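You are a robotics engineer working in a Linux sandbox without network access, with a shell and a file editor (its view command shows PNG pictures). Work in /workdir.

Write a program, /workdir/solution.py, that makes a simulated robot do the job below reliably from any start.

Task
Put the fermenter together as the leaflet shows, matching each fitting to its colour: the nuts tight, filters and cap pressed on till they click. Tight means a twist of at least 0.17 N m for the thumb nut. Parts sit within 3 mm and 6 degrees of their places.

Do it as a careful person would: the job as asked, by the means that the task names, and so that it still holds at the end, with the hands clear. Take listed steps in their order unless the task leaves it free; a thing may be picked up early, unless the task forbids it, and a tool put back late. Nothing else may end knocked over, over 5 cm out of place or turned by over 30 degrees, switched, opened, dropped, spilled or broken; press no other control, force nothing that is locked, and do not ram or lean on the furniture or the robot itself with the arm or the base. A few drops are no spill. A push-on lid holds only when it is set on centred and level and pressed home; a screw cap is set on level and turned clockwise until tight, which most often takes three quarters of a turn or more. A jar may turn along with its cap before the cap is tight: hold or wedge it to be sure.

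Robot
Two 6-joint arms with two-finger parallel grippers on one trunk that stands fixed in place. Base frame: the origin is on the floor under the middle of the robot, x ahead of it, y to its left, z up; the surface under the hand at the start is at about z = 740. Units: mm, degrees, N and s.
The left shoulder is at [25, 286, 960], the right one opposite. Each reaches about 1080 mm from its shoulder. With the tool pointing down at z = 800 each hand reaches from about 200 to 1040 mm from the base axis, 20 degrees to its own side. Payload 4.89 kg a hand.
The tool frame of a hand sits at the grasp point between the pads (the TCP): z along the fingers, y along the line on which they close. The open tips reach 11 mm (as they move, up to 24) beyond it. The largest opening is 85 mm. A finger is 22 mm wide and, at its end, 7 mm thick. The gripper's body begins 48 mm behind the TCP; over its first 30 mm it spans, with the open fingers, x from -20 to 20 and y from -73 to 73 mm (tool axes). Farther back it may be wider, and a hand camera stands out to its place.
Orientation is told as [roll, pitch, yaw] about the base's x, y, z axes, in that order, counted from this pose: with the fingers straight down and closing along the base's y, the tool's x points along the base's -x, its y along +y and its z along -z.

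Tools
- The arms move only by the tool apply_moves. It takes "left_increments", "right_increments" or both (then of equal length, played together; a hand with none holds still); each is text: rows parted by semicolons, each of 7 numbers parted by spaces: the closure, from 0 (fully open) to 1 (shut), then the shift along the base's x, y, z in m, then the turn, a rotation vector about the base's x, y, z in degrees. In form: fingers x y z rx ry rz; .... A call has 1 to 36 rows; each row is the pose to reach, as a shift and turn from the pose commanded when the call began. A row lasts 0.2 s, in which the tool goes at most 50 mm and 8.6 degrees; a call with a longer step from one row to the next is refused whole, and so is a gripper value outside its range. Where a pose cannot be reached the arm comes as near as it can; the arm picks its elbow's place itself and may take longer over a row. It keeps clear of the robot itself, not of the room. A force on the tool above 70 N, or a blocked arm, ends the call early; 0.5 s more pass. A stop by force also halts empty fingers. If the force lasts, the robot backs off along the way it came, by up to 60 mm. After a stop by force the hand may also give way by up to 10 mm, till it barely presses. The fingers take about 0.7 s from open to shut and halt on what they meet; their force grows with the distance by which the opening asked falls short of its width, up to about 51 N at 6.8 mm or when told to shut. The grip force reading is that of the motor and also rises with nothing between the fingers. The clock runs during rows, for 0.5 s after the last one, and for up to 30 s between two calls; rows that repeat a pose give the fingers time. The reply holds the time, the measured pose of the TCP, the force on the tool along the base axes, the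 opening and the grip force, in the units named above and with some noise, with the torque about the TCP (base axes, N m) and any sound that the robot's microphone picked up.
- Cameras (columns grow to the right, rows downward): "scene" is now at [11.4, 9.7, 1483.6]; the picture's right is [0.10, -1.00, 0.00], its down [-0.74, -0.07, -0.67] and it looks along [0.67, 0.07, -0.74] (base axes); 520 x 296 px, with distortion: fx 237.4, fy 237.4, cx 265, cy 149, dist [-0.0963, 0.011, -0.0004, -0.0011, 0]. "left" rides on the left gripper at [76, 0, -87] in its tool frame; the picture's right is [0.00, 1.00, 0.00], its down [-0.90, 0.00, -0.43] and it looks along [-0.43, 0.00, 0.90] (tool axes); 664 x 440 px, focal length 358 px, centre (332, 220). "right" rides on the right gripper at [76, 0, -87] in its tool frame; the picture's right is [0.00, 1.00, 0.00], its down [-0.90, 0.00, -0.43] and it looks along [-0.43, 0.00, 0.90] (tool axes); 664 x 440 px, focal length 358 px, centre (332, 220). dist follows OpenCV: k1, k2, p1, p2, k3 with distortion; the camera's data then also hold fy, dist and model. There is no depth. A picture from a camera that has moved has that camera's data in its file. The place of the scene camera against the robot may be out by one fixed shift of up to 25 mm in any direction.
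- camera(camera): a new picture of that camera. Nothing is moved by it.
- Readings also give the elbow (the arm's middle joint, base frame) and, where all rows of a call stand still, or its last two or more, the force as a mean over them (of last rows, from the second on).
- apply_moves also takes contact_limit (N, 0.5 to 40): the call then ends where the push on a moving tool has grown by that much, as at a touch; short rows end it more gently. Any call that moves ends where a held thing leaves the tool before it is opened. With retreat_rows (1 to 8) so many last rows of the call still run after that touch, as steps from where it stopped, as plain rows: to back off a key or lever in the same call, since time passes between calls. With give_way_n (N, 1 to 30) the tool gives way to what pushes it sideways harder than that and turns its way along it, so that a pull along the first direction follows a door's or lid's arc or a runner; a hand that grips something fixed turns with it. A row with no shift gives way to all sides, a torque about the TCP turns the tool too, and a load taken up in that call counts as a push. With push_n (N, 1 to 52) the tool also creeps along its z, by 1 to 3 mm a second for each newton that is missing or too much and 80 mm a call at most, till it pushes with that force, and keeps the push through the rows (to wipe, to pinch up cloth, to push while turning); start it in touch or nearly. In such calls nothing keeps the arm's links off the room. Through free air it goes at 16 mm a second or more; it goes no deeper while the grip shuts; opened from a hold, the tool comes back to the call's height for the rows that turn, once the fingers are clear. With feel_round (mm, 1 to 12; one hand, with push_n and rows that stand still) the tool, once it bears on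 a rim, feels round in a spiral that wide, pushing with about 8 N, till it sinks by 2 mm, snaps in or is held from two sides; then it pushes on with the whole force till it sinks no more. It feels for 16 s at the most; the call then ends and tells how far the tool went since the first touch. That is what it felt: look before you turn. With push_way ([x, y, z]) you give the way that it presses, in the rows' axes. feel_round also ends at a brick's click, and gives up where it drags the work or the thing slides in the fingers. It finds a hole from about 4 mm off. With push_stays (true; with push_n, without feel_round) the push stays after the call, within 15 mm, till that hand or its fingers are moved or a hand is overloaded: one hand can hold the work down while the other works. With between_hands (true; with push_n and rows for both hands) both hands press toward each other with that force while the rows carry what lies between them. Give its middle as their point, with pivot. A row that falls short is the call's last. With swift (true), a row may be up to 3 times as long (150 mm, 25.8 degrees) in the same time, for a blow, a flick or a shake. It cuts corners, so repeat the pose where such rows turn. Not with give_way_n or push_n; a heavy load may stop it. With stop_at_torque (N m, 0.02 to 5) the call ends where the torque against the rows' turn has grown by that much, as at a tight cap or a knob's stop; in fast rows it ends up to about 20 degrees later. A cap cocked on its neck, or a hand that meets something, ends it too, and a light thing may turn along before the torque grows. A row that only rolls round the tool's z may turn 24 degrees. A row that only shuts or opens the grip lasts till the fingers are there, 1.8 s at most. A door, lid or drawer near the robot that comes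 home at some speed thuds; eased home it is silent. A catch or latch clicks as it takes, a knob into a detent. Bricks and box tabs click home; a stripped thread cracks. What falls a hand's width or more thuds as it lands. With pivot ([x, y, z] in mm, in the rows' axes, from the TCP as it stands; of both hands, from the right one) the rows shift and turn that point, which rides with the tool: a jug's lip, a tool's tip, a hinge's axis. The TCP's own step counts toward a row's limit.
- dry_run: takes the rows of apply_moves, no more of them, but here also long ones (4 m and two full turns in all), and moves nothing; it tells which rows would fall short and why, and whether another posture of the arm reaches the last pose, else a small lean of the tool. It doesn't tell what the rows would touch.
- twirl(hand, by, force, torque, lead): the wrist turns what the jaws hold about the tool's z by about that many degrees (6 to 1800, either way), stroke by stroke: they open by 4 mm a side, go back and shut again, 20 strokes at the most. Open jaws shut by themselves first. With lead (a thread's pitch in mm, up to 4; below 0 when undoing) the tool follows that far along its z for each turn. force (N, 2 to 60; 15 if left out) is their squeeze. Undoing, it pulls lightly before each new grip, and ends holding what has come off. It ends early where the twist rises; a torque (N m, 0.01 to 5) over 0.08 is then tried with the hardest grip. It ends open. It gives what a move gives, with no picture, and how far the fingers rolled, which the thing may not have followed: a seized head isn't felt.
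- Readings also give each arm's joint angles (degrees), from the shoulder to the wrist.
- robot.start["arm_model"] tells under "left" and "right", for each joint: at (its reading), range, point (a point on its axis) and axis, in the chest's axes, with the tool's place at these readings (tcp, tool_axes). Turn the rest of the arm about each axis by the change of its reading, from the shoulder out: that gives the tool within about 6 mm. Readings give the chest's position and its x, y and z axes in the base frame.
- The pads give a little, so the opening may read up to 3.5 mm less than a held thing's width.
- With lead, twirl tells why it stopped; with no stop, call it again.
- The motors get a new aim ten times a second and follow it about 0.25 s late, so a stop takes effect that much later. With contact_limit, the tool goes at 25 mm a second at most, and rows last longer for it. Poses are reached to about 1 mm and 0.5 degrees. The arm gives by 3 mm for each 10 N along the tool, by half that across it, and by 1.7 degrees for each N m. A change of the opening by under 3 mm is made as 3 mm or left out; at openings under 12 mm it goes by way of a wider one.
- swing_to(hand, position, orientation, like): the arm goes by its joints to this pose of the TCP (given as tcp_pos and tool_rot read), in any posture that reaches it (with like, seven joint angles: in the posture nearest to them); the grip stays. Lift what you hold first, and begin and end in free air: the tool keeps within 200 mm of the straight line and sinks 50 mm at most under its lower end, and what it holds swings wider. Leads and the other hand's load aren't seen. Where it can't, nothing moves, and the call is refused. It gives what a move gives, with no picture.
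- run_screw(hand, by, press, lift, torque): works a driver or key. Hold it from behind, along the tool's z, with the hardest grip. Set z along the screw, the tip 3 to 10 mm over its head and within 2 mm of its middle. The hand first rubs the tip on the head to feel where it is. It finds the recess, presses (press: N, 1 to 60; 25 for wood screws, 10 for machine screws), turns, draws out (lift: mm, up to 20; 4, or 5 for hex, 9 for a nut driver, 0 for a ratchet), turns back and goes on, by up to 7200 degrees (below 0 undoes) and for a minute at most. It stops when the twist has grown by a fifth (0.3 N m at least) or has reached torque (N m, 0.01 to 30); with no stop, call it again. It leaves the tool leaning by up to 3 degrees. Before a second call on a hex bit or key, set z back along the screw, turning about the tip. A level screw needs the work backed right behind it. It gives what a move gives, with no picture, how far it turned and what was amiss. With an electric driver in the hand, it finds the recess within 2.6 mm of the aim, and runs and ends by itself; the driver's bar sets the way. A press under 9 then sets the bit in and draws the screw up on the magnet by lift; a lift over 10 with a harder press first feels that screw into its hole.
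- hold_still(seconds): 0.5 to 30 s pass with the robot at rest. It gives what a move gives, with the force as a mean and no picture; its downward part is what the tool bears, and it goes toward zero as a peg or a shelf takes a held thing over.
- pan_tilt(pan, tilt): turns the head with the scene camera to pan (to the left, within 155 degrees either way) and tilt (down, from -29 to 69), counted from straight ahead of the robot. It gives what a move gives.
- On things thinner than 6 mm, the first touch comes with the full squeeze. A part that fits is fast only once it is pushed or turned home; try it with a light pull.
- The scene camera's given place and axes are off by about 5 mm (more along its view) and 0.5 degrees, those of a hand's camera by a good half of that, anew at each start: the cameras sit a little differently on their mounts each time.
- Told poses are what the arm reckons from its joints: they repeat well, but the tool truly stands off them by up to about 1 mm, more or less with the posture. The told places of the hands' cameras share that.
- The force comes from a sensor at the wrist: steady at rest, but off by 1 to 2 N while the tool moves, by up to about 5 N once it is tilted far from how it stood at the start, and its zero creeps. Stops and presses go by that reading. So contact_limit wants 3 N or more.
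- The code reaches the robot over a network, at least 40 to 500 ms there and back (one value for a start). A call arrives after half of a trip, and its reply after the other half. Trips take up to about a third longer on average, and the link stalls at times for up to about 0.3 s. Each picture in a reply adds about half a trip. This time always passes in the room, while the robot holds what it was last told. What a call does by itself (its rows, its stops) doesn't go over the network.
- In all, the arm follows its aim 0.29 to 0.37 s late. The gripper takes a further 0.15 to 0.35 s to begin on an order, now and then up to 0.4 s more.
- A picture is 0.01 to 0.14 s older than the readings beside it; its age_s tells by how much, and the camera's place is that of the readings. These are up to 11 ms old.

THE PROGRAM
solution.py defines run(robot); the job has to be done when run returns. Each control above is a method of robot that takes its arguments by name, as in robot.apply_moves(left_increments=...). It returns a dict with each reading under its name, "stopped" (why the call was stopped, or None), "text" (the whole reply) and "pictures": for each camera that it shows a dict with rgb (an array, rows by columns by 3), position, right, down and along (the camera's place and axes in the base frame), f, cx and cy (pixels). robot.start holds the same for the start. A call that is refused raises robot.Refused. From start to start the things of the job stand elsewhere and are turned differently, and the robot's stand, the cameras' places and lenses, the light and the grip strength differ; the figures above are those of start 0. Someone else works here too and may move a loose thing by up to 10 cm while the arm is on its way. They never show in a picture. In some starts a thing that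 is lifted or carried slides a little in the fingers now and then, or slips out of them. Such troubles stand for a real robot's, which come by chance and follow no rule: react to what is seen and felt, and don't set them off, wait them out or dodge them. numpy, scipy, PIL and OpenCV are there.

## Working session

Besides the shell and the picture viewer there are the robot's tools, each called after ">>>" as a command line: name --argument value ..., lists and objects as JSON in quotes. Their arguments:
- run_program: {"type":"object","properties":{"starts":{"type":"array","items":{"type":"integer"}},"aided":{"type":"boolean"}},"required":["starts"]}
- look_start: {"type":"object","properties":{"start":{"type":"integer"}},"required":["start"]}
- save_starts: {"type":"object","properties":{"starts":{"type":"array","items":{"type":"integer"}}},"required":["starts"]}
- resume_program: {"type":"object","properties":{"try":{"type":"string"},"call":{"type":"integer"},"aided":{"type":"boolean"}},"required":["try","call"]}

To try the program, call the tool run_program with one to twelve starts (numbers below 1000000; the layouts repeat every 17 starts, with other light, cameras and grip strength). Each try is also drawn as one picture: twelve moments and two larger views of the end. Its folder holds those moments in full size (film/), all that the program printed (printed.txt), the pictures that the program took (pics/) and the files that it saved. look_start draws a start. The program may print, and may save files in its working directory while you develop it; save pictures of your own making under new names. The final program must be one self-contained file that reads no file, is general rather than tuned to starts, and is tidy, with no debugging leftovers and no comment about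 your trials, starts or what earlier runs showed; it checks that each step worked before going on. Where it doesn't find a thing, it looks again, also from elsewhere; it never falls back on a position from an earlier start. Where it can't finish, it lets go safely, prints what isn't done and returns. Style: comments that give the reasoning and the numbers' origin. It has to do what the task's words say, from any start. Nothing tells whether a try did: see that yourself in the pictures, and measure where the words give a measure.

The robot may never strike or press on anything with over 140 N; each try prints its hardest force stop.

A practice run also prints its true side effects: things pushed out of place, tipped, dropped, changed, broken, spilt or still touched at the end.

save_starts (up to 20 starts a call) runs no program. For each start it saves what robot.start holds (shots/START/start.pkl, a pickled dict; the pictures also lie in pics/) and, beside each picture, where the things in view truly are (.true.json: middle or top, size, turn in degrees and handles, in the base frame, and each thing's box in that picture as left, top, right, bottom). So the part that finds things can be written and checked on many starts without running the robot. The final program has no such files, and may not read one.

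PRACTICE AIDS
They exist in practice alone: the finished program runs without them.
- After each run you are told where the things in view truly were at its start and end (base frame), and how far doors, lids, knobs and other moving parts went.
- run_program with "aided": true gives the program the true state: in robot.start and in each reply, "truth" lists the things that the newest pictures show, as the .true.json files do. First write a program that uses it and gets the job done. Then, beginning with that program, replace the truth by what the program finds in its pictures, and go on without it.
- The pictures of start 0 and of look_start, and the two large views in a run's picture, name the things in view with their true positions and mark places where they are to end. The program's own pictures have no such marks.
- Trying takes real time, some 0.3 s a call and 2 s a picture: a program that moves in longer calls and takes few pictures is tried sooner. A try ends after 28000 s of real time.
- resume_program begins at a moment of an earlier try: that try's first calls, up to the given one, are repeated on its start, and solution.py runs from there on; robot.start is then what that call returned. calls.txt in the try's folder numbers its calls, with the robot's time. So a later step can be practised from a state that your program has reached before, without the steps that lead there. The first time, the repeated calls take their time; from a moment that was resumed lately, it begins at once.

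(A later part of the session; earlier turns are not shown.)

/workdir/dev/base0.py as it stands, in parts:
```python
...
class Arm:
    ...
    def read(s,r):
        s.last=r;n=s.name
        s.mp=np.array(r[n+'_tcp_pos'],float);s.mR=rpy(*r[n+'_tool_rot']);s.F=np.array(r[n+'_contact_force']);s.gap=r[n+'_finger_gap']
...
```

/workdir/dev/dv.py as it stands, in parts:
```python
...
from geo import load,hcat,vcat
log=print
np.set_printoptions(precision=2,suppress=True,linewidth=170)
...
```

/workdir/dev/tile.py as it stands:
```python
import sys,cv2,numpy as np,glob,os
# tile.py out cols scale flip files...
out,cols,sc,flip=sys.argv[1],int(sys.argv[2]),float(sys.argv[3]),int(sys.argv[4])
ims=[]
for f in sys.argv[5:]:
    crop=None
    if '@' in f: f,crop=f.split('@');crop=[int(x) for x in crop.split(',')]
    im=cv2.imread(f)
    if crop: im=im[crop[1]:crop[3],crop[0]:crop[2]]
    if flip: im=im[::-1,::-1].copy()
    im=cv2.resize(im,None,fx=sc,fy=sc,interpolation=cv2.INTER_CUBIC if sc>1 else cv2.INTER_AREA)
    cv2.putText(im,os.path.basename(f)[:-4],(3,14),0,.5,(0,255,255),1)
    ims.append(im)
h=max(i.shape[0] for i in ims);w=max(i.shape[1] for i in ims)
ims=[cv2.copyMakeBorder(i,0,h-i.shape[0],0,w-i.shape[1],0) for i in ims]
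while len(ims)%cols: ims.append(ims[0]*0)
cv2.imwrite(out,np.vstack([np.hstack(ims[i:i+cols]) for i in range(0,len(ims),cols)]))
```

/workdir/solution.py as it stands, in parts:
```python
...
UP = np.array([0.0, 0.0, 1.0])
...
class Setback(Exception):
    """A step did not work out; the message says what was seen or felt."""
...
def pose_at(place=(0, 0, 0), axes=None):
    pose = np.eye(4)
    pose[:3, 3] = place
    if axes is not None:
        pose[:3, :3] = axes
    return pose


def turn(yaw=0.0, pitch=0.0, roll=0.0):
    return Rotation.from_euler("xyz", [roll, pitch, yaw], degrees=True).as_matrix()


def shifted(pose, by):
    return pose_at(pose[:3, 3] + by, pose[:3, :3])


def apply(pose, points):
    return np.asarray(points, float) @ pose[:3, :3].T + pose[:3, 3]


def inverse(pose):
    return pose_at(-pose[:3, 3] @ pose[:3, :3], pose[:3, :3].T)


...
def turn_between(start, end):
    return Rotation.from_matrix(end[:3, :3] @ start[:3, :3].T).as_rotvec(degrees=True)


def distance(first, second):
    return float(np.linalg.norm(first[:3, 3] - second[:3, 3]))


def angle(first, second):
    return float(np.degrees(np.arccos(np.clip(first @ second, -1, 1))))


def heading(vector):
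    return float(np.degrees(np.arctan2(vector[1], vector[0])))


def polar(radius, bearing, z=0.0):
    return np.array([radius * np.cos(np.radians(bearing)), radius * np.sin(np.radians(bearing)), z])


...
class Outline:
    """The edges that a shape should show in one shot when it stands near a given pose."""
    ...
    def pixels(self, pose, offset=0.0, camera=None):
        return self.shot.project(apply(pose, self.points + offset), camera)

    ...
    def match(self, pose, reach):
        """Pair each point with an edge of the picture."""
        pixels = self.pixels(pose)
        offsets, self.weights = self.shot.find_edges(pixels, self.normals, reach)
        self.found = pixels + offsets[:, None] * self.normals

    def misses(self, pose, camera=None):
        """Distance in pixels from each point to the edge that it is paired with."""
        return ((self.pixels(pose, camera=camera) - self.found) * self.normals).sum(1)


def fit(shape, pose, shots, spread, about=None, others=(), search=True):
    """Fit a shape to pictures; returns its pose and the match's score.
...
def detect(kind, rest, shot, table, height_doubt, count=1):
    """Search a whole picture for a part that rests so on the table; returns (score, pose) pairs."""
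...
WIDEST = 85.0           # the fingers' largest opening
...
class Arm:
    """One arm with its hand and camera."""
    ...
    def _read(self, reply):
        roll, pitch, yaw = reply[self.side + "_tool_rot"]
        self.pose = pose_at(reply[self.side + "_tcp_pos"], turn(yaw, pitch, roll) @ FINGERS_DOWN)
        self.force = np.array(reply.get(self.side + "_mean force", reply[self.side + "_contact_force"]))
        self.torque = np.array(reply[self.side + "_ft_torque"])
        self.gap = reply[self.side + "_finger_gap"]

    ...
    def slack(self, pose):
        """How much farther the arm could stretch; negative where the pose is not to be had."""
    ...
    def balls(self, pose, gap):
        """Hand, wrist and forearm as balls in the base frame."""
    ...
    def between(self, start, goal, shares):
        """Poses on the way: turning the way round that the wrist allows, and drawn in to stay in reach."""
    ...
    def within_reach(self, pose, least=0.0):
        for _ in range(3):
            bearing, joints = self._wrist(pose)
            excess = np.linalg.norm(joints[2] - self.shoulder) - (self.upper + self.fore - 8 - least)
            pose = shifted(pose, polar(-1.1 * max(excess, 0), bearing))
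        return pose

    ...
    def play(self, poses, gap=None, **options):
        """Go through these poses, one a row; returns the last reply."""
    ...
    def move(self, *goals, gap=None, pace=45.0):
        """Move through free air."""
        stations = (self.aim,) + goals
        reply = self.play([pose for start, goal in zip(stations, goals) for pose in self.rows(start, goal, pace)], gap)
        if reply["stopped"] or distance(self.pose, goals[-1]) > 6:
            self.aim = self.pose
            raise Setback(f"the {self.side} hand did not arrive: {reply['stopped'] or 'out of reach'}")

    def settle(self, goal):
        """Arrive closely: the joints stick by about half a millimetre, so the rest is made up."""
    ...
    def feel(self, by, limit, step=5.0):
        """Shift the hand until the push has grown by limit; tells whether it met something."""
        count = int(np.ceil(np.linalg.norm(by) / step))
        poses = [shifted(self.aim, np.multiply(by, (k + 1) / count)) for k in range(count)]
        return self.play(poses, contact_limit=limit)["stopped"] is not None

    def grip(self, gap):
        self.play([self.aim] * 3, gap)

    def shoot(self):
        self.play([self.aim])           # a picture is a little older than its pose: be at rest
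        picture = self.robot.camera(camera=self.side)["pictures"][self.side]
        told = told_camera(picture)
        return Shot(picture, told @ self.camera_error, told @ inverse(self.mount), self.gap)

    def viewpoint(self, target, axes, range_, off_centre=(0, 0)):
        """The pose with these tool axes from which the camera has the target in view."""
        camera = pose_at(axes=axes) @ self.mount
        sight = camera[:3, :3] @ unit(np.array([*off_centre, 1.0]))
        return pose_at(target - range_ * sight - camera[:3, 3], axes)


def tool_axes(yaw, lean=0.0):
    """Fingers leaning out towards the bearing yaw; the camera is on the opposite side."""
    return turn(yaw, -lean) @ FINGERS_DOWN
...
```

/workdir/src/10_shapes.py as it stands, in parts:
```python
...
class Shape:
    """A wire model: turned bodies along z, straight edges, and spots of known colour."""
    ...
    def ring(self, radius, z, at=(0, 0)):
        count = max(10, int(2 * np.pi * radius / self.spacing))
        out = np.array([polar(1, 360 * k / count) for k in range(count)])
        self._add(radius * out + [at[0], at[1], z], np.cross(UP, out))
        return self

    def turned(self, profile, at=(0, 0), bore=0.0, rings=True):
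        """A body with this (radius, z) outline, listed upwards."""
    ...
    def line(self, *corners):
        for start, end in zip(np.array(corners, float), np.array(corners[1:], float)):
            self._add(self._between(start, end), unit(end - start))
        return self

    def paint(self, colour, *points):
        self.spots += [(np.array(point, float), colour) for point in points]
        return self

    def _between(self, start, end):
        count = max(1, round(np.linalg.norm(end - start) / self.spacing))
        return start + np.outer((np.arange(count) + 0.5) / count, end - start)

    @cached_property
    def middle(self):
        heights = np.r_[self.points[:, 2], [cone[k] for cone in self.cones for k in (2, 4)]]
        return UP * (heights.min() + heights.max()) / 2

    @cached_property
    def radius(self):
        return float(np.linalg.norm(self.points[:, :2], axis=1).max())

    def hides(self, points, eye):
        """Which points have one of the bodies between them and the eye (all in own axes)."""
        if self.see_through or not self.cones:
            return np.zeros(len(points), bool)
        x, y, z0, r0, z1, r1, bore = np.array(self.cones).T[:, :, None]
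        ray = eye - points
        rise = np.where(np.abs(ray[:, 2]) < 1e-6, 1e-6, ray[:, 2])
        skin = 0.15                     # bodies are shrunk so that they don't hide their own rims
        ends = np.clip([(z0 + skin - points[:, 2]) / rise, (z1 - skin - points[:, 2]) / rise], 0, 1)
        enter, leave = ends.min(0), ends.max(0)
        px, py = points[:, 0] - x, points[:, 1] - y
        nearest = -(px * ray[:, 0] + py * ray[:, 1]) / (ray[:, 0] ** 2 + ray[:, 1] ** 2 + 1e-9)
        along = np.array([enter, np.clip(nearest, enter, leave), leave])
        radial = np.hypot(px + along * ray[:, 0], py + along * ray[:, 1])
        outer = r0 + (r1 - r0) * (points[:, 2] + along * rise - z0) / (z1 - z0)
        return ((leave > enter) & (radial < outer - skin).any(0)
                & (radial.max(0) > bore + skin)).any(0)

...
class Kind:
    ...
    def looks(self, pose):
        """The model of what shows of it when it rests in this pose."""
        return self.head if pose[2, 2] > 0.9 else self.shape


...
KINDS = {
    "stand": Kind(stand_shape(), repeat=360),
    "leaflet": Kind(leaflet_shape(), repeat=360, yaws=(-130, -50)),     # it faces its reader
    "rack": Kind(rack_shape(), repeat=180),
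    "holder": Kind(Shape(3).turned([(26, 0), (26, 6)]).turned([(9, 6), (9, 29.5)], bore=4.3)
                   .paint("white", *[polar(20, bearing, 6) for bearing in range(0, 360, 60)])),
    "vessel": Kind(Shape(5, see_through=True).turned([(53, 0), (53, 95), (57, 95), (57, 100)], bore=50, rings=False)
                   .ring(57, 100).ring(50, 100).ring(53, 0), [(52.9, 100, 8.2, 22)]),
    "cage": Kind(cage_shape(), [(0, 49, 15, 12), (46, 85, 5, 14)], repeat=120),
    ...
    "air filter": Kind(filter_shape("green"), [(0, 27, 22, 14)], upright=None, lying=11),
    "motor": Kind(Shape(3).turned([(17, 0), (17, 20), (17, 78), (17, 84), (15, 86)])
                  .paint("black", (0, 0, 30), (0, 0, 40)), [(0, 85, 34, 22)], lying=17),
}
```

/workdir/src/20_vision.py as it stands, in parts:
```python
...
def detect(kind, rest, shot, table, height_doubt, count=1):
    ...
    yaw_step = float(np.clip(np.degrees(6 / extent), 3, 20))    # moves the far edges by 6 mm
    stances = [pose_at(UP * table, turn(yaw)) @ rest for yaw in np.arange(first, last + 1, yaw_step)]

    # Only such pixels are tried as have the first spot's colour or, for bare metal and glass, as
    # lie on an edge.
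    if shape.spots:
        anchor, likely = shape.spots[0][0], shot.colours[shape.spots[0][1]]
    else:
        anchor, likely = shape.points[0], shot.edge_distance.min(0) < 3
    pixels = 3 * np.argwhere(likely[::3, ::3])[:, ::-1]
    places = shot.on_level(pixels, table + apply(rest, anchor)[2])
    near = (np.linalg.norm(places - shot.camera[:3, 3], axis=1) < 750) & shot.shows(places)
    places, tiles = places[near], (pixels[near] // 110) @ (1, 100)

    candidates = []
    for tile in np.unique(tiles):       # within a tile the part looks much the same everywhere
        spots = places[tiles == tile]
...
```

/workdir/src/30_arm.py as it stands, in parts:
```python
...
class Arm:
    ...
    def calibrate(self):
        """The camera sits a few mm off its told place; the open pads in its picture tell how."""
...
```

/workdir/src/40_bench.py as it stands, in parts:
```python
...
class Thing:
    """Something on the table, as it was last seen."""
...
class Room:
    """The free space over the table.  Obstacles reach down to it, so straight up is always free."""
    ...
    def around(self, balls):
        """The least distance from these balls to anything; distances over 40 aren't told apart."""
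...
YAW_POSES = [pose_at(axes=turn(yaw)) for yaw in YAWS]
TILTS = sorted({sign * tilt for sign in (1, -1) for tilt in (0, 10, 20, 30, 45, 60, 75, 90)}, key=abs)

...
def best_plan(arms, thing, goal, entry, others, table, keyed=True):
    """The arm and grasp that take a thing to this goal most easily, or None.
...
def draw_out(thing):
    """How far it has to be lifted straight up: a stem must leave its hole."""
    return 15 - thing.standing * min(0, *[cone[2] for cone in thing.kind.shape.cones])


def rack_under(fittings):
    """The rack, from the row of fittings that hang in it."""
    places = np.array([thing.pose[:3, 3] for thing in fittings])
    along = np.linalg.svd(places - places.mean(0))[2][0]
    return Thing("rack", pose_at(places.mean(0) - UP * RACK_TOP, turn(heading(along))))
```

```bash
cd /workdir && python3 - <<'E'
p='src/40_bench.py';s=open(p).read()
s=s.replace('''    return 15 - thing.standing * min(0, *[cone[2] for cone in thing.kind.shape.cones])''','''    return max(APPROACH, 12 - thing.standing * min(cone[2] for cone in thing.kind.shape.cones))''')
s=s.replace('''TILTS = sorted''','''APPROACH = 32.0         # the last stretch down to a part is felt out
TILTS = sorted''')
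open(p,'w').write(s)
p='src/10_shapes.py';s=open(p).read()
s=s.replace('''    def hides(self''','''    @cached_property
    def hull(self):
        """Points on its outside, to keep it off other things while it is carried."""
        return np.array([polar(radius, bearing, z) + (x, y, 0) for x, y, z0, r0, z1, r1, _ in self.cones + self.bulk
                         for radius, z in np.linspace((r0, z0), (r1, z1), 2 + int(z1 - z0) // 25)
                         for bearing in range(0, 360, 30 if radius > 15 else 90)] + list(self.points[::4]))

    def hides(self''')
open(p,'w').write(s)
E
cat > src/50_work.py <<'E'


# ---------------------------------------------------------------------- moving about, looking

SURE, LIKELY, FAINT = 0.62, 0.48, 0.38      # scores of a match between a model and a picture

# The middles of eight views that cover what the arms can reach.
VIEWS = [(520, 300), (520, 680), (830, 620), (860, 260), (520, -40), (830, -80), (780, -400), (500, -400)]


class Bench:
    """Keeps track of where things are, and moves the arms about among them."""

    def __init__(self, robot):
        self.arms = [Arm(robot, side) for side in ("left", "right")]
        self.things = []
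        self.table = 740.0              # as the task tells it, until it is measured
        self.top = None                 # an outline within which there surely is table

    def named(self, name):
        return [thing for thing in self.things if thing.name == name]

    def others(self, *without):
        return [thing for thing in self.things if thing not in without]

    def travel(self, arm, goal, gap=None):
        """Go up, across and down, over everything on the way; the other arm makes room first."""
        for other in self.arms:
            if other is not arm and goal is not arm.home and distance(other.aim, other.home) > 5:
                self.travel(other, other.home)
        room, start = Room(self.others(arm.load), self.table), arm.aim
        widest = max(arm.gap, gap or 0)

        def clearance(pose):
            load = apply(pose @ arm.hold, arm.load.kind.shape.hull) if arm.load else np.zeros((0, 3))
            return room.around(np.vstack([arm.balls(pose, widest), np.c_[load, np.zeros(len(load))]]))

        span = np.hypot(*(goal - start)[:2, 3]) + 2 * np.linalg.norm(turn_between(start, goal))
        margin = 25 if span > 60 else min(25, clearance(start) - 1, clearance(goal) - 1)
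        for height in np.arange(min(start[2, 3], goal[2, 3]), 1250, 15):
            up, over = (arm.within_reach(shifted(end, UP * max(0, height - end[2, 3]))) for end in (start, goal))
            if all(clearance(pose) >= margin for pose in arm.between(up, over, np.linspace(0, 1, 3 + int(span / 20)))):
                break
        arm.move(up, over, goal, gap=gap)

    def look_at(self, arm, thing, axes=None, gap=None):
        """Take a picture of a thing from as near as shows all of it and leaves the hand room."""
        axes = tool_axes(arm.bearing(thing.middle), -5) if axes is None else axes
        room = Room(self.others(arm.load), self.table)
        pose = arm.viewpoint(thing.middle, axes, 185 + 1.2 * thing.kind.shape.radius)
        while room.around(arm.balls(arm.within_reach(pose), gap or arm.gap)) < 25:
            pose = shifted(pose, 10 * UP - 10 * axes @ arm.mount[:3, 2])
        self.travel(arm, arm.within_reach(pose), gap)
        return arm.shoot()

    def refit(self, thing, shots, spread, tilt=0.0):
        """Measure a thing anew, if it shows within about spread of its place; returns the score."""
        shape = thing.kind.looks(thing.pose)
        covers = [(other.kind.shape, other.pose) for other in self.others(thing)
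                  if np.hypot(*(other.middle - thing.middle)[:2]) < 200]
        if thing.standing:
            about, spin = pose_at(thing.middle), spread * (thing.kind.repeat > 0)
            doubts = (spread, spread, 0.8 + tilt / 2, tilt, tilt, spin)
        else:
            about, doubts = pose_at(thing.middle, turn(heading(thing.pose[:3, 2]))), (spread, spread, 0.8, 0, 1.5, 2 * spread)
        pose, score = fit(shape, thing.pose, shots, doubts, about, covers)
        log("  refit", thing.name, round(score, 2), pose[:3, 3] - thing.pose[:3, 3], turn_between(thing.pose, pose))  # dev
        show(shots[-1], [(shape, pose, covers)], f"{thing.name} {score:.2f}")  # dev
        if score > FAINT:
            thing.pose = pose
        return score

    def overview(self, place, yaw=0.0, lean=-10.0):
        """A picture of the table around a place, from well above the leaflet's top (270)."""
        arm = self.arms[int(place[1] < 100)]
        target = np.array([*place[:2], self.table])
        pose = arm.viewpoint(target, tool_axes(arm.bearing(target) + yaw, lean), 440)
        pose[2, 3] = self.table + 335
        pose[0, 3] = max(pose[0, 3], 380)
        self.travel(arm, arm.within_reach(pose), WIDEST)
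        return arm, arm.shoot()

    def spot(self, wanted, views, height_doubt=1.0, fallen=False):
        """Enter those of the wanted things that show in these views; returns the names left over."""
        left = []
        for name in sorted(set(wanted), key=lambda name: (-KINDS[name].shape.radius, name)):
            kind, count, sightings = KINDS[name], wanted.count(name), []
            for (arm, shot), rest in itertools.product(views, list(kind.rests.values())[:None if fallen else 1]):
                sightings += [(score, pose, arm) for score, pose in
                              detect(kind, rest, shot, self.table, height_doubt, 4 if name == "nut" else 1)]
            for score, pose, arm in sorted(sightings, key=lambda sighting: -sighting[0]):
                thing = Thing(name, pose)
                # Large things come first, so that a port or a print isn't taken for a small part.
                if not count or score < FAINT or Room(self.things, -np.inf).around(np.r_[thing.middle, 6][None]) < 0:
                    continue
                log("sighted", name, round(score, 2), thing.middle)  # dev
                if score > SURE or self.refit(thing, [self.look_at(arm, thing, gap=WIDEST)], 4) > LIKELY:
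                    self.things.append(thing)
                    count -= 1
            left += [name] * count
        return left

    def search(self, wanted, near):
        """Look for things, first around a place, then everywhere and from other sides."""
        places = sorted(VIEWS, key=lambda place: np.hypot(*(place - near[:2])))
        sides = ((0, -10), (140, -20), (-70, -20))
        for place, side in [(near, side) for side in sides] + [(place, side) for side in sides for place in places]:
            if wanted:
                try:
                    wanted = self.spot(wanted, [self.overview(place, *side)], fallen=True)
                except Setback as setback:
                    print(f"A view is left out: {setback}.")
        return wanted

    def survey(self):
        for arm in self.arms:
            self.travel(arm, arm.home)
        for arm in self.arms:
            arm.calibrate()
        views = [self.overview(place) for place in VIEWS]
        shots = [shot for _, shot in views]

        # Seen from several places, the stand tells the table's height.
        score, pose = max((match for shot in shots for match in detect(KINDS["stand"], np.eye(4), shot, self.table, 6)),
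                          key=lambda match: match[0], default=(0, None))
        if score > LIKELY:
            self.table = fit(KINDS["stand"].shape, pose, shots, (3, 3, 5, 0, 0, 1))[0][2, 3]
        log("table", self.table, score)  # dev
        missing = self.spot(["stand", "leaflet", "holder"] + [step.part for step in STEPS], views)
        missing = self.search(missing, np.mean([thing.middle for thing in self.things] or VIEWS, axis=0))
        log("missing", missing)  # dev
        for thing in self.things:
            self.refit(thing, shots, 1.5)
        self.things.append(rack_under([thing for thing in self.things if thing.kind.head is not thing.kind.shape]))
        self.top = cv2.convexHull(np.float32([thing.pose[:2, 3] for thing in self.things]))

    def free_spots(self, thing):
        """Places on the table with room around them, the best for both arms first."""
        room, spots = Room(self.others(thing), -np.inf), []
        places = [place for place in itertools.product(range(420, 820, 20), range(-400, 600, 20))
                  if cv2.pointPolygonTest(self.top, place, True) > 35]
        size = np.linalg.norm(thing.kind.shape.hull - thing.kind.shape.middle, axis=1).max()
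        space = {place: room.around(np.array([[*place, self.table, size + 15]])) for place in places}
        for place in sorted(places, key=lambda place: np.hypot(place[0] - 600, place[1]) - 5 * space[place]):
            if space[place] > 0 and all(np.hypot(*np.subtract(place, spot)) > 80 for spot in spots):
                spots.append(place)
        return spots[:6]
E
cat > src/60_job.py <<'E'


# ------------------------------------------------------------------------------------ the job

class Job(Bench):
    """Takes the parts one by one to their seats."""

    def sight(self, thing, shot, spread):
        """Make sure that a loose part still lies where it was: someone may have moved it."""
        before = thing.middle
        if self.refit(thing, [shot], spread) < LIKELY or np.linalg.norm(thing.middle - before) > 3 * spread:
            self.things.remove(thing)
            self.search([thing.name], before)
            raise Setback(f"the {thing.name} no longer lay where it had been seen")

    def pick(self, thing, plan):
        arm, grasp = plan.arm, plan.grasp
        gap = grasp.opening if thing.kind.shape.radius > 30 else WIDEST         # the fingers hide least
        self.sight(thing, self.look_at(arm, thing, (thing.pose @ grasp.pose)[:3, :3], gap), 4)
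        self.travel(arm, shifted(thing.pose @ grasp.pose, UP * APPROACH), grasp.opening)
        self.sight(thing, arm.shoot(), 1.5)
        arm.settle(shifted(thing.pose @ grasp.pose, UP * APPROACH))
        if arm.feel(-UP * APPROACH, 6) and distance(arm.pose, thing.pose @ grasp.pose) > 2.5:
            raise Setback(f"the fingers met something on their way down to the {thing.name}")
        arm.grip(0)
        log("  gripped", arm.gap, grasp.width, arm.force)  # dev
        if not grasp.width - 4.5 < arm.gap < grasp.width + 2.5:                 # the pads give by up to 3.5
            arm.grip(grasp.opening)
            raise Setback(f"the fingers closed to {arm.gap:.0f} mm on the {thing.name}")
        arm.load, arm.hold = thing, inverse(grasp.pose)
        arm.move(shifted(arm.aim, UP * draw_out(thing)), pace=15)

    def measure_hold(self, plan, shot):
        """Fit the part between the fingers; there it may have slid or swung about their line."""
        arm, thing = plan.arm, plan.arm.load
        about, expected = shot.tool @ pose_at(plan.grasp.point), shot.tool @ arm.hold
        near, far = (fit(thing.kind.shape, expected, [shot], doubts, about)
                     for doubts in ((1, 0.4, 1, 1, 1.5, 1), (5, 0.5, 5, 2, 8, 2)))
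        pose, score = far if far[1] > near[1] + 0.08 else near
        log("  hold", round(near[1], 2), round(far[1], 2), (inverse(about) @ pose @ inverse(expected) @ about)[:3, 3], turn_between(expected, pose) @ about[:3, :3], arm.gap, arm.force)  # dev
        show(shot, [(thing.kind.shape, pose)], f"held {thing.name} {score:.2f}")  # dev
        if score > FAINT:
            arm.hold = inverse(shot.tool) @ pose
        thing.pose = shot.tool @ arm.hold

    def bring(self, plan, entry, base=None):
        """Carry the held part to just over its goal; returns the tool's pose for the part at the goal."""
        arm = plan.arm
        self.travel(arm, arm.within_reach(shifted(plan.goal @ inverse(arm.hold), UP * (entry + 45))))
        shot = arm.shoot()
        self.measure_hold(plan, shot)
        if base:
            before = base.pose
            self.refit(base, [shot], 1.5)
            plan.goal = base.pose @ inverse(before) @ plan.goal
        tool = plan.goal @ inverse(arm.hold)
        arm.settle(shifted(tool, UP * (entry + 6)))
        return tool

    def lower(self, arm, tool):
        """Let the held part down until its seat bears it."""
        tare = arm.force
        arm.feel(UP * (tool[2, 3] - arm.aim[2, 3] - 15), 7)
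        log("  lowered", arm.pose[:3, 3] - tool[:3, 3], arm.force - tare)  # dev

    def let_go(self, plan):
        arm = plan.arm
        arm.load.pose, arm.load = arm.pose @ arm.hold, None
        arm.grip(plan.grasp.opening)
        arm.move(shifted(arm.aim, UP * APPROACH), pace=15)

    def relay(self, thing, goal, entry):
        """A plan that lays a part down where one grasp can take it on to its goal."""
        others = self.others(thing)
        for spot in self.free_spots(thing):
            options = []
            for rest in thing.kind.rests.values():
                for yaw in range(0, 360, 45) if rest[2, 2] < 0.9 else (0,) * int(rest[2, 3] == 0):
                    halfway = Thing(thing.name, pose_at((*spot, self.table), turn(yaw)) @ rest)
                    second = best_plan(self.arms, halfway, goal, entry, others, self.table)
                    first = second and best_plan(self.arms, thing, halfway.pose, 10, others, self.table, keyed=False)
                    if first:
                        options.append(replace(first, cost=first.cost + second.cost))
            if options:
                return min(options, key=lambda plan: plan.cost)
        raise Setback(f"no grasp takes the {thing.name} to its place")

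    def mount(self, step):
        base = self.named(step.base)[0]
        goal = base.pose @ pose_at(step.seat, turn(step.yaw))
        loose = [thing for thing in self.named(step.part) if not thing.mounted]
        plans = {thing: best_plan(self.arms, thing, goal, step.entry, self.others(thing), self.table) for thing in loose}
        thing = min(loose, key=lambda thing: plans[thing].cost if plans[thing] else np.inf)
        if not plans[thing]:
            plan = self.relay(thing, goal, step.entry)
            log("relay", describe(plan, thing))  # dev
            self.pick(thing, plan)
            self.lower(plan.arm, self.bring(plan, 10))
            self.let_go(plan)
            self.sight(thing, self.look_at(plan.arm, thing, gap=WIDEST), 6)
            return self.mount(step)
        plan = plans[thing]
        arm = plan.arm
        log("plan", describe(plan, thing))  # dev
        self.pick(thing, plan)
        tool = self.bring(plan, step.entry, base)
        self.lower(arm, tool)
        experiment(self, step, plan, tool)  # dev
        self.let_go(plan)
        thing.mounted = True
        self.refit(thing, [self.look_at(arm, thing, gap=WIDEST if thing.kind.shape.radius < 30 else 0)], 2, 2)
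        log("  seated", (inverse(base.pose) @ thing.pose)[:3, 3] - step.seat, angle(thing.pose[:3, 2], UP))  # dev
        thing.pose = pose_at(thing.pose[:3, 3], turn(heading(thing.pose[:3, 0])))
E
cat > dev/main.py <<'E'


# ---- dev only
import sys, time, pickle, json, traceback
np.set_printoptions(precision=1, suppress=True, linewidth=200)
LOG = open('log.txt', 'w', buffering=1); RAW = open('raw.txt', 'w', buffering=1)
STATE = dict(calls=0, t=0, n=0, t0=time.time())
def log(*a):
    LOG.write(f"[{STATE['calls']} {STATE['t']:.0f}s] " + ' '.join(f'{x:.2f}' if isinstance(x, float) else str(x) for x in a) + '\n')
_print = print
def print(*a):
    log('PRINT', *a); _print(*a)
def describe(plan, thing):
    f = lambda t: f"yaw {heading(-t[:3,0]):.0f} lean {np.sign(-t[2,0]) * angle(t[:3,2], -UP):.0f} slack {plan.arm.slack(t):.0f}"
    return f"{thing.name} {thing.middle} {plan.arm.side} cost {plan.cost:.1f} open {plan.grasp.opening} | {f(thing.pose @ plan.grasp.pose)} | {f(plan.goal @ plan.grasp.pose)} {plan.goal[:3,3]}"
def show(shot, items, text):
    im = np.clip(shot.image, 0, 255).astype(np.uint8)[:, :, ::-1]; px = []; cols = []
    for it in items:
        v = Outline(it[0], it[1], shot, it[2] if len(it) > 2 else ())
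        if not len(v.points): continue
        v.match(it[1], 2.0); m = v.misses(it[1])
        px.append(v.pixels(it[1])); cols += [(0, 255, 0) if abs(a) < 0.7 and w > 0 else (0, 0, 255) if w > 0 else (255, 0, 255) for a, w in zip(m, v.weights)]
    px = np.vstack(px) if px else np.array([[0, 0], [663, 439.]])
    lo = np.maximum(px.min(0) - 20, 0).astype(int); hi = np.minimum(px.max(0) + 20, shot.size).astype(int); sc = 380 / max(hi - lo)
    im = cv2.resize(im[lo[1]:hi[1], lo[0]:hi[0]], None, fx=sc, fy=sc, interpolation=cv2.INTER_CUBIC)
    for p, c in zip(px, cols): cv2.circle(im, tuple(int(v) for v in np.rint((p - lo + .5) * sc - .5)), 1, c, -1)
    im = im[::-1, ::-1].copy(); cv2.putText(im, f"{STATE['calls']} {text}", (2, 12), 0, .45, (0, 255, 255), 1)
    STATE['n'] += 1; name = f"o{STATE['calls']:04d}_{STATE['n']:03d}_{text[:-5].replace(' ', '_')}"
    cv2.imwrite(name + '.jpg', im)
    FITS.append((name, text, STATE.get('pic'), shot.camera, shot.tool, shot.gap, items[0][1])); pickle.dump(FITS, open('fits.pkl', 'wb'))
FITS = []
class Spy:
    def __init__(self, robot): self.robot = robot; self.start = robot.start
    def __getattr__(self, name):
        def call(**k):
            STATE['calls'] += 1
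            RAW.write(f"\n#{STATE['calls']} {name} " + str({a: (f"{b.count(';') + 1} rows ..{b.split(';')[-1]}" if 'incr' in a else b) for a, b in k.items()}) + '\n')
            r = getattr(self.robot, name)(**k)
            STATE['t'] = r.get('time_s', STATE['t'])
            side = k.get('hand') or ('left' if 'left_increments' in k else 'right'); other = 'left' if side == 'right' else 'right'
            RAW.write(' | '.join(l.replace(side + '_', '') for l in r['text'].split('\n') if not l.startswith((other, 'chest', 'head', side + '_elbow'))) + f" STOP={r['stopped']} " + str([x for x in r if x not in self.start]) + '\n')
            if name == 'camera': STATE['pic'] = f"{STATE['calls']:03d}_{k['camera']}.png"
            if r.get('truth'): STATE['truth'] = r['truth']
            return r
        return call
def dump(job, k):
    pickle.dump(dict(k=k, calls=STATE['calls'], table=job.table, top=job.top, things=[(t.name, t.pose, t.mounted) for t in job.things],
                     arms=[(a.told_mount, a.mount, a.aim, a.asked_gap) for a in job.arms], start={a: b for a, b in job.arms[0].robot.start.items() if a != 'pictures'}), open(f'state{k:02d}.pkl', 'wb'))
def restore(robot):
    d = pickle.loads(bytes.fromhex(RESUME)); robot.start = {**d['start'], **robot.start}; job = Job(robot); STATE['calls'] = d['calls']
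    job.table, job.top = d['table'], d['top']
    for n, p, m in d['things']: job.things.append(Thing(n, p)); job.things[-1].mounted = m
    for a, v in zip(job.arms, d['arms']): a.told_mount, a.mount, a.aim, a.asked_gap = v; a.play([a.aim])
    return job, d['k']
def run(robot):
    robot = Spy(robot); robot.Refused = robot.robot.Refused
    try:
        if RESUME: job, first = restore(robot)
        else: job, first = Job(robot), 0; job.survey()
        for k in range(first, min(LAST, len(STEPS))):
            dump(job, k); log('=== step', k, STEPS[k].part, 'real', round(time.time() - STATE['t0']))
            (job.do if hasattr(job, 'do') else job.mount)(STEPS[k])
        dump(job, min(LAST, len(STEPS))); log('END')
    except Exception:
        log(traceback.format_exc())
def experiment(job, step, plan, tool):
    arm = plan.arm
    if step.finish == 'screw':
        for _ in range(3):
            r = arm.robot.twirl(hand=arm.side, by=1800, force=20, torque=0.25, lead=1.0); arm._read(r); arm.aim = arm.pose
            log('twirl', arm.pose[:3, 3] - tool[:3, 3], r['stopped'], [l for l in r['text'].split('\n') if not l.startswith(('left', 'right', 'chest', 'head'))])
            if r['stopped'] or 'twist' in r['text']: break
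E
cat > dev/build.sh <<'E'
#!/bin/bash
# build.sh final | build.sh LAST [state.pkl]
cd /workdir
if [ "$1" = final ]; then cat src/*.py | grep -v '# dev$' > solution.py
else cat src/*.py dev/main.py > solution.py; echo "LAST = ${1:-99}" >> solution.py
 if [ -n "$2" ]; then python3 -c "
import sys,pickle;b=open('$2','rb').read();print('RESUME = \"%s\"'%b.hex());print('call',pickle.loads(b)['calls'],file=sys.stderr)" >> solution.py; else echo "RESUME = None" >> solution.py; fi
fi
python3 -m py_compile solution.py && rm -rf __pycache__
E
chmod +x dev/build.sh; dev/build.sh 6; sed -i 's/^log=print/log=print\nshow=lambda *a:None/' dev/dv.py
```

```text
(no output)
```

>>> run_program --starts '[1]' --aided true

```text
start 1: the program ran to its end; ended at 158 s after 78 calls; force stops 0; side effects: none; picture: runs/008_start1/film.png
truly, at the start (base frame, mm): fermenter stand middle [724.0, 47.0, 817.0], turned -101.0 degrees; glass vessel middle [752.0, 214.0, 795.0], turned -102.0 degrees; baffle cage middle [930.0, 315.0, 790.0], turned -6.0 degrees; stirrer middle [509.0, 152.0, 763.0], turned 113.0 degrees; gasket middle [582.0, 276.0, 750.0], turned 138.0 degrees; head plate middle [716.0, 458.0, 761.0], turned 103.0 degrees; exhaust cooler middle [736.0, -95.0, 876.0], turned -93.0 degrees; acidity probe middle [734.0, -139.0, 836.0], turned -93.0 degrees; sampling pipe middle [732.0, -183.0, 837.0], turned -93.0 degrees; temperature probe middle [730.0, -227.0, 835.0], turned -93.0 degrees; oxygen probe middle [728.0, -270.0, 836.0], turned -93.0 degrees; air pipe middle [725.0, -314.0, 827.0], turned -93.0 degrees; stirrer motor middle [461.0, -446.0, 788.0], turned -171.0 degrees; thumb nut middle [608.0, -252.0, 755.0], turned 31.0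 degrees; thumb nut middle [532.0, -131.0, 755.0], turned 144.0 degrees; thumb nut middle [461.0, -148.0, 755.0], turned 52.0 degrees
truly, at the end (base frame, mm): fermenter stand middle [724.0, 47.0, 817.0], turned -101.0 degrees; glass vessel middle [724.0, 47.0, 814.0], turned -102.0 degrees; baffle cage middle [964.0, 355.0, 790.0], turned -2.0 degrees; stirrer middle [509.0, 152.0, 763.0], turned 113.0 degrees; gasket middle [582.0, 276.0, 750.0], turned 138.0 degrees; head plate middle [716.0, 458.0, 761.0], turned 103.0 degrees; exhaust cooler middle [736.0, -95.0, 876.0], turned -93.0 degrees; acidity probe middle [734.0, -139.0, 836.0], turned -93.0 degrees; sampling pipe middle [732.0, -183.0, 837.0], turned -93.0 degrees; temperature probe middle [730.0, -227.0, 835.0], turned -93.0 degrees; oxygen probe middle [728.0, -270.0, 836.0], turned -93.0 degrees; air pipe middle [725.0, -314.0, 827.0], turned -93.0 degrees; stirrer motor middle [461.0, -446.0, 788.0], turned -171.0 degrees; thumb nut middle [608.0, -252.0, 755.0], turned 31.0 degrees; thumb nut middle [532.0, -131.0, 755.0], turned 144.0 degrees; thumb nut middle [461.0, -148.0, 755.0], turned 52.0 degrees
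```

```bash
cd /workdir/runs/008_start1 && cut -c1-170 log.txt | grep -v sighted; tail -n 48 raw.txt | grep -v '^$' | cut -c1-420 | head -14; tail -3 calls.txt | cut -c1-100; python3 ../../dev/tile.py ../../v/a.png 5 1 0 $(ls o*.jpg | tail -n 9)
```

```text
[4 7s] calibrated left 0.92 [ 4.5  1.4 -3.9]
[6 9s] calibrated right 0.92 [-3.2 -1.5 -0.4]
[31 45s] table 745.12 0.83
[35 82s]   refit stirrer 0.59 [-0.5  1.1  0.2] [-0.   0.1 -1. ]
[39 92s]   refit motor 0.13 [ 1.2 -3.9 -0.1] [0. 0. 0.]
[42 96s]   refit motor 0.49 [  6.5 -11.5  -0.1] [0. 0. 0.]
[42 96s] missing []
[42 96s]   refit leaflet 0.86 [-0.   0.1  0. ] [0. 0. 0.]
[42 96s]   refit stand 0.72 [-0.3  0.1  0. ] [ 0.   0.  -0.1]
[42 96s]   refit head plate 0.78 [-0.1 -0.1  0. ] [0.  0.  0.1]
[42 96s]   refit gasket 0.85 [ 0.  -0.2  0.2] [0. 0. 0.]
[42 96s]   refit vessel 0.65 [0.3 0.1 0.2] [0. 0. 0.]
[42 96s]   refit cage 0.69 [ 0.1 -0.2 -0.1] [ 0.  0. -0.]
[42 96s]   refit holder 0.76 [0.6 0.5 0.4] [0. 0. 0.]
[42 96s]   refit stirrer 0.53 [-0.2  0.5 -0.5] [ 0.1 -0.3 -0.2]
[42 96s]   refit motor 0.27 [ 0.4 -0.1 -0. ] [0. 0. 0.]
[42 96s]   refit nut 0.83 [-0.  -0.1 -0. ] [0. 0. 0.]
[42 96s]   refit nut 0.84 [ 0.5 -0.6 -0.2] [0. 0. 0.]
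[42 96s]   refit nut 0.81 [ 0.8 -0.3 -0.3] [0. 0. 0.]
[42 96s]   refit nut 0.72 [-0.2 -0.1  0.1] [0. 0. 0.]
[42 96s]   refit exhaust cooler 0.78 [ 0.  -0.   0.5] [0. 0. 0.]
[42 96s]   refit air filter 0.61 [ 0.6  0.  -0.1] [0.4 0.3 0.2]
[42 96s]   refit exhaust filter 0.63 [ 0.5 -0.3 -0.1] [-0.1 -0.  -0.4]
[42 96s]   refit acidity probe 0.66 [-0.5 -1.   0.7] [0. 0. 0.]
[42 96s]   refit air pipe 0.69 [-0.3 -0.1  0. ] [0. 0. 0.]
[42 96s]   refit oxygen probe 0.62 [0.2 0.1 0.1] [0. 0. 0.]
[42 96s]   refit sampling pipe 0.68 [0.2 0.2 0.3] [0. 0. 0.]
[42 96s]   refit temperature probe 0.68 [0.1 0.1 0. ] [0. 0. 0.]
[42 96s]   refit cap 0.75 [-0.2 -0.   0.1] [0. 0. 0.]
[42 96s] === step 0 vessel real 102
[42 96s] plan vessel [751.6 214.3 795.4] left cost 0.3 open 19.2 | yaw -0 lean 0 slack 200 | yaw -1 lean 0 slack 165 [725.   47.3 763.1]
[46 110s]   refit vessel 0.63 [-0.8  0.   0.4] [0. 0. 0.]
[49 113s]   refit vessel 0.59 [ 0.9 -0.3 -0.5] [0. 0. 0.]
[55 121s]   gripped 7.00 8.20 [-0.3 -0.4  0.8]
[59 127s]   hold 0.71 0.69 [0.  0.2 0.2] [-2.1  0.3  0. ] 7.00 [ 0.   0.1 -2.9]
[59 127s]   refit stand 0.49 [-0.7  0.3 -0.1] [0. 0. 0.]
[64 138s]   lowered [ 0.4 -0.5  0.4] [ 0.1 -0.1  1.4]
[69 144s]   refit vessel 0.72 [-3.   0.6  0.2] [-0.   1.3  0. ]
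[69 144s]   seated [ 0.7 -2.6  0.7] 1.30
[69 144s] === step 1 cage real 136
[69 144s] plan cage [930.  315.2 790.1] left cost 2.6 open 22 | yaw -37 lean 0 slack 37 | yaw -31 lean 0 slack 151 [721.7  47.4 767.8]
[72 150s]   refit cage 0.74 [-0.1 -0.2  0.2] [0.  0.  0.1]
[75 153s]   refit cage 0.05 [1.6 2.6 0.2] [ 0.   0.  -0.5]
[78 158s] Traceback (most recent call last):
  File "solution.py", line 1344, in run
    (job.do if hasattr(job, 'do') else job.mount)(STEPS[k])
    ~~~~~~~~~~~~~~~~~~~~~~~~~~~~~~~~~~~~~~~~~~~~~^^^^^^^^^^
  File "solution.py", line 1274, in mount
    self.pick(thing, plan)
    ~~~~~~~~~^^^^^^^^^^^^^
  File "solution.py", line 1190, in pick
    self.sight(thing, arm.shoot(), 1.5)
    ~~~~~~~~~~^^^^^^^^^^^^^^^^^^^^^^^^^
  File "solution.py", line 1183, in sight
    raise Setback(f"the {thing.name} no longer lay where it had been seen")
<run_path>.Setback: the cage no longer lay where it had been seen

#63 apply_moves {'left_increments': '1 rows ..1.00000 -0.00011 -0.00029 0.00002 0.00000 0.00000 0.00000'}
time_s: 131.3 | tcp_pos: [724.9, 99.8, 995.8] | tool_rot: [-2.0, -0.2, -1.1] | contact_force: [-0.3, 0.2, -2.8] | ft_torque: [0.13, -0.05, -0.02] | finger_gap: 7.0 | gripper_force: 41.3 | joint angles: [14.6, 33.9, 0.0, 67.3, 101.8, 88.1, 13.5] | left joints allow a turn about the tool's z of: [180.0, -160.0] STOP=None ["left joints allow a turn about the tool's z of"]
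#64 apply_moves {'left_increments': '30 rows .. 1.00000 0.00000 0.00000 -0.14506 0.00000 0.00000 0.00000', 'contact_limit': 7}
time_s: 137.8 | tcp_pos: [725.6, 100.2, 866.1] | tool_rot: [-2.2, -0.3, -1.0] | contact_force: [-0.2, 0.1, -1.4] | ft_torque: [-0.01, -0.14, -0.01] | finger_gap: 7.0 | gripper_force: 42.1 | joint angles: [14.5, 39.9, 0.0, 77.4, 118.1, 87.9, 13.5] | left joints allow a turn about the tool's z of: [180.0, -160.0] | stopped in row 30 (left hand): the force on the tool changed by as much as was asked; the commanded pose 
#65 apply_moves {'left_increments': '3 rows .. 0.77412 0.00000 0.00000 0.00000 0.00000 0.00000 0.00000'}
time_s: 139.6 | tcp_pos: [724.4, 100.3, 866.1] | tool_rot: [-2.2, -0.3, -1.0] | contact_force: [-0.4, 0.0, 0.3] | mean force: [-0.44, 0.06, -0.03] | ft_torque: [-0.02, -0.05, 0.0] | finger_gap: 19.5 | gripper_force: 0.0 | joint angles: [14.5, 39.8, 0.0, 77.6, 118.2, 87.9, 13.5] | left joints allow a turn about the tool's z of: [180.0, -160.0] STOP=None ['left_mean force', 'right_mean force', "left joints allow a turn
#66 apply_moves {'left_increments': '4 rows .. 0.77412 0.00000 0.00000 0.03200 0.00000 0.00000 0.00000'}
time_s: 141.2 | tcp_pos: [724.2, 100.1, 898.2] | tool_rot: [-2.2, -0.3, -1.0] | contact_force: [-0.4, 0.2, 0.2] | ft_torque: [-0.01, -0.04, -0.04] | finger_gap: 19.5 | gripper_force: 0.0 | joint angles: [14.5, 37.8, 0.0, 75.8, 114.5, 87.9, 13.5] | left joints allow a turn about the tool's z of: [180.0, -160.0] STOP=None ["left joints allow a turn about the tool's z of"]
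#67 apply_moves {'left_increments': '7 rows .. 1.00000 -0.01661 -0.04937 0.05591 3.10642 4.85270 -18.25354'}
time_s: 143.4 | tcp_pos: [707.7, 50.8, 953.8] | tool_rot: [0.2, 5.0, -18.9] | contact_force: [0.4, 0.6, 0.3] | ft_torque: [-0.1, 0.06, -0.01] | finger_gap: 0.0 | gripper_force: 33.4 | joint angles: [19.4, 39.8, 0.0, 62.5, 97.3, 90.2, 0.5] | left joints allow a turn about the tool's z of: [170.0, -170.0] STOP=None ["left joints allow a turn about the tool's z of"]
#68 apply_moves {'left_increments': '1 rows ..1.00000 0.00000 0.00000 0.00000 0.00000 0.00000 0.00000'}
time_s: 144.3 | tcp_pos: [707.8, 50.8, 953.9] | tool_rot: [0.2, 4.9, -18.9] | contact_force: [0.4, 0.5, 0.2] | mean force: [0.39, 0.58, 0.32] | ft_torque: [-0.08, 0.04, -0.02] | finger_gap: 0.0 | gripper_force: 33.9 | joint angles: [19.4, 39.8, 0.0, 62.5, 97.3, 90.2, 0.5] | left joints allow a turn about the tool's z of: [170.0, -170.0] STOP=None ['left_mean force', 'right_mean force', "left joints allow a turn about
#69 camera {'camera': 'left'}
taken STOP=None ['taken']
76 156.8 s apply_moves
77 157.7 s apply_moves
78 157.8 s camera
```

View /workdir/v/a.png

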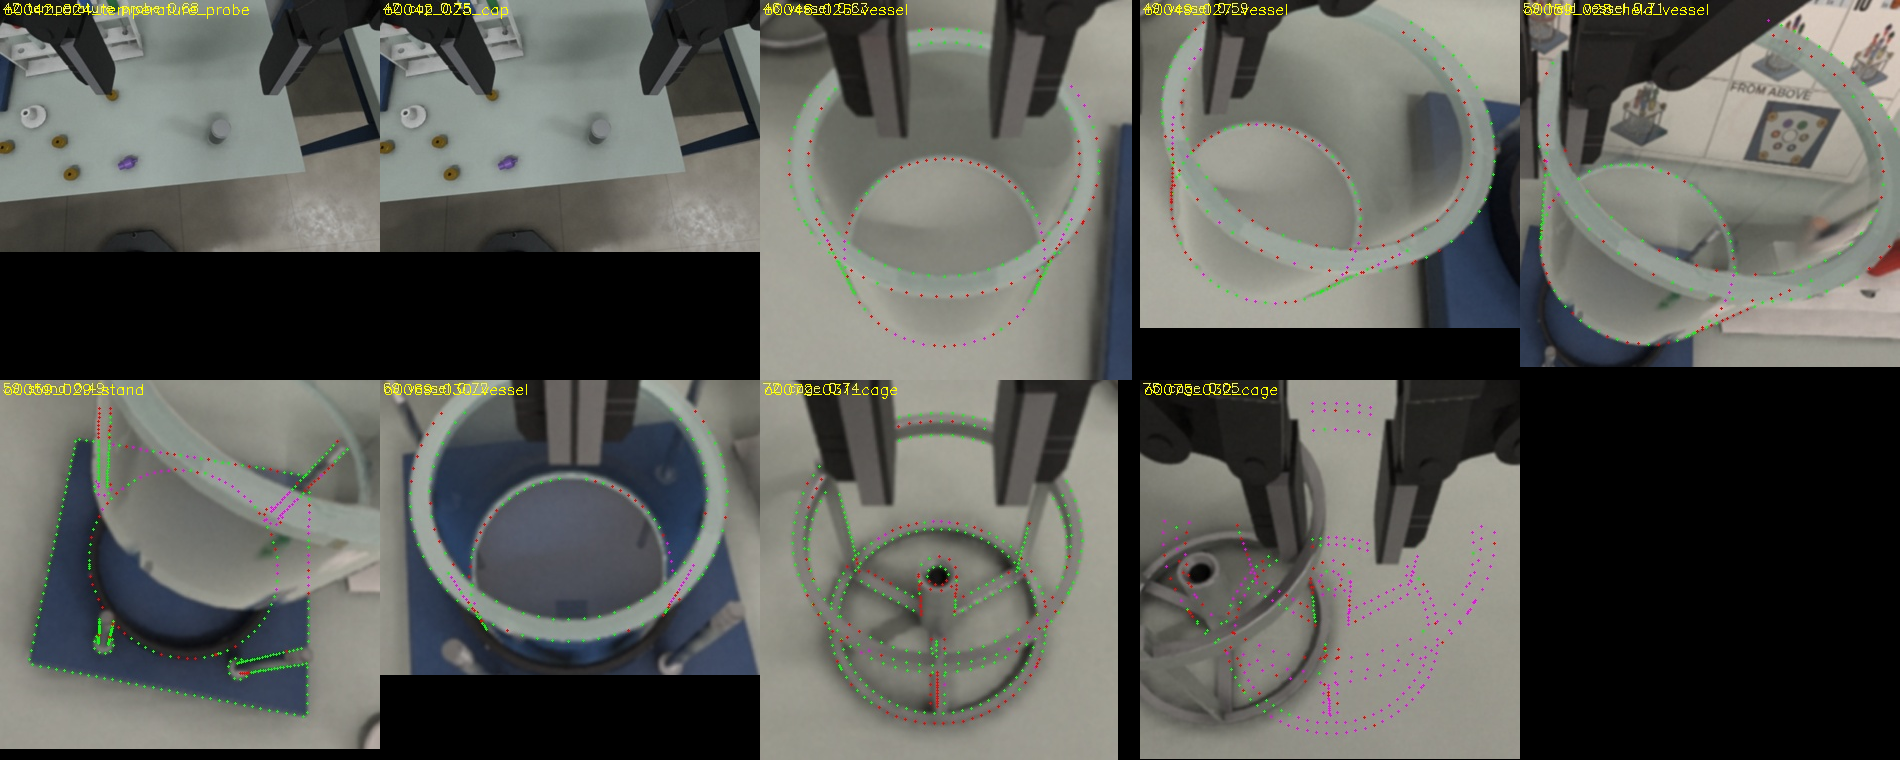

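```bash
cd /workdir && cat >> src/60_job.py <<'E'

    def do(self, step):
        for _ in range(4):
            try:
                return self.mount(step)
            except Setback as setback:
                print(f"Setback: {setback}.")
                for arm in self.arms:
                    if arm.load:
                        raise
        raise Setback("no more")
E
python3 - <<'E'
p='src/10_shapes.py';s=open(p).read()
s=s.replace(".ring(57, 100).ring(50, 100).ring(53, 0)",".ring(57, 100).ring(50, 100).ring(50, 4)")
s=s.replace('''Shape(3).turned([(17, 0), (17, 20), (17, 78), (17, 84), (15, 86)])
                  .paint("black", (0, 0, 30), (0, 0, 40)), ''','''Shape(3).turned([(17, 0), (17, 20), (17, 78), (17, 84), (15, 86)]), ''')
open(p,'w').write(s)
p='src/20_vision.py';s=open(p).read()
s=s.replace("anchor, likely = shape.points[0], ","anchor, likely = shape.points[np.argmax(apply(rest, shape.points)[:, 2])], ")
open(p,'w').write(s)
p='dev/main.py';s=open(p).read()
s=s.replace("side + '_elbow'))) + f\" STOP={r['stopped']} \" + str([x for x in r if x not in self.start])","side + '_elbow', side + ' joints allow'))) + f\" STOP={r['stopped']} \" + str([x for x in r if x not in self.start and 'mean' not in x and 'allow' not in x])")
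s=s.replace("    px = np.vstack(px) if px else np.array([[0, 0], [663, 439.]])","    if not px: return\n    px = np.vstack(px)")
open(p,'w').write(s)
E
sed -i 's/    cv2.putText(im,os.path/    if f.endswith("png"): cv2.putText(im,os.path/' dev/tile.py; dev/build.sh 6
```

```text
(no output)
```

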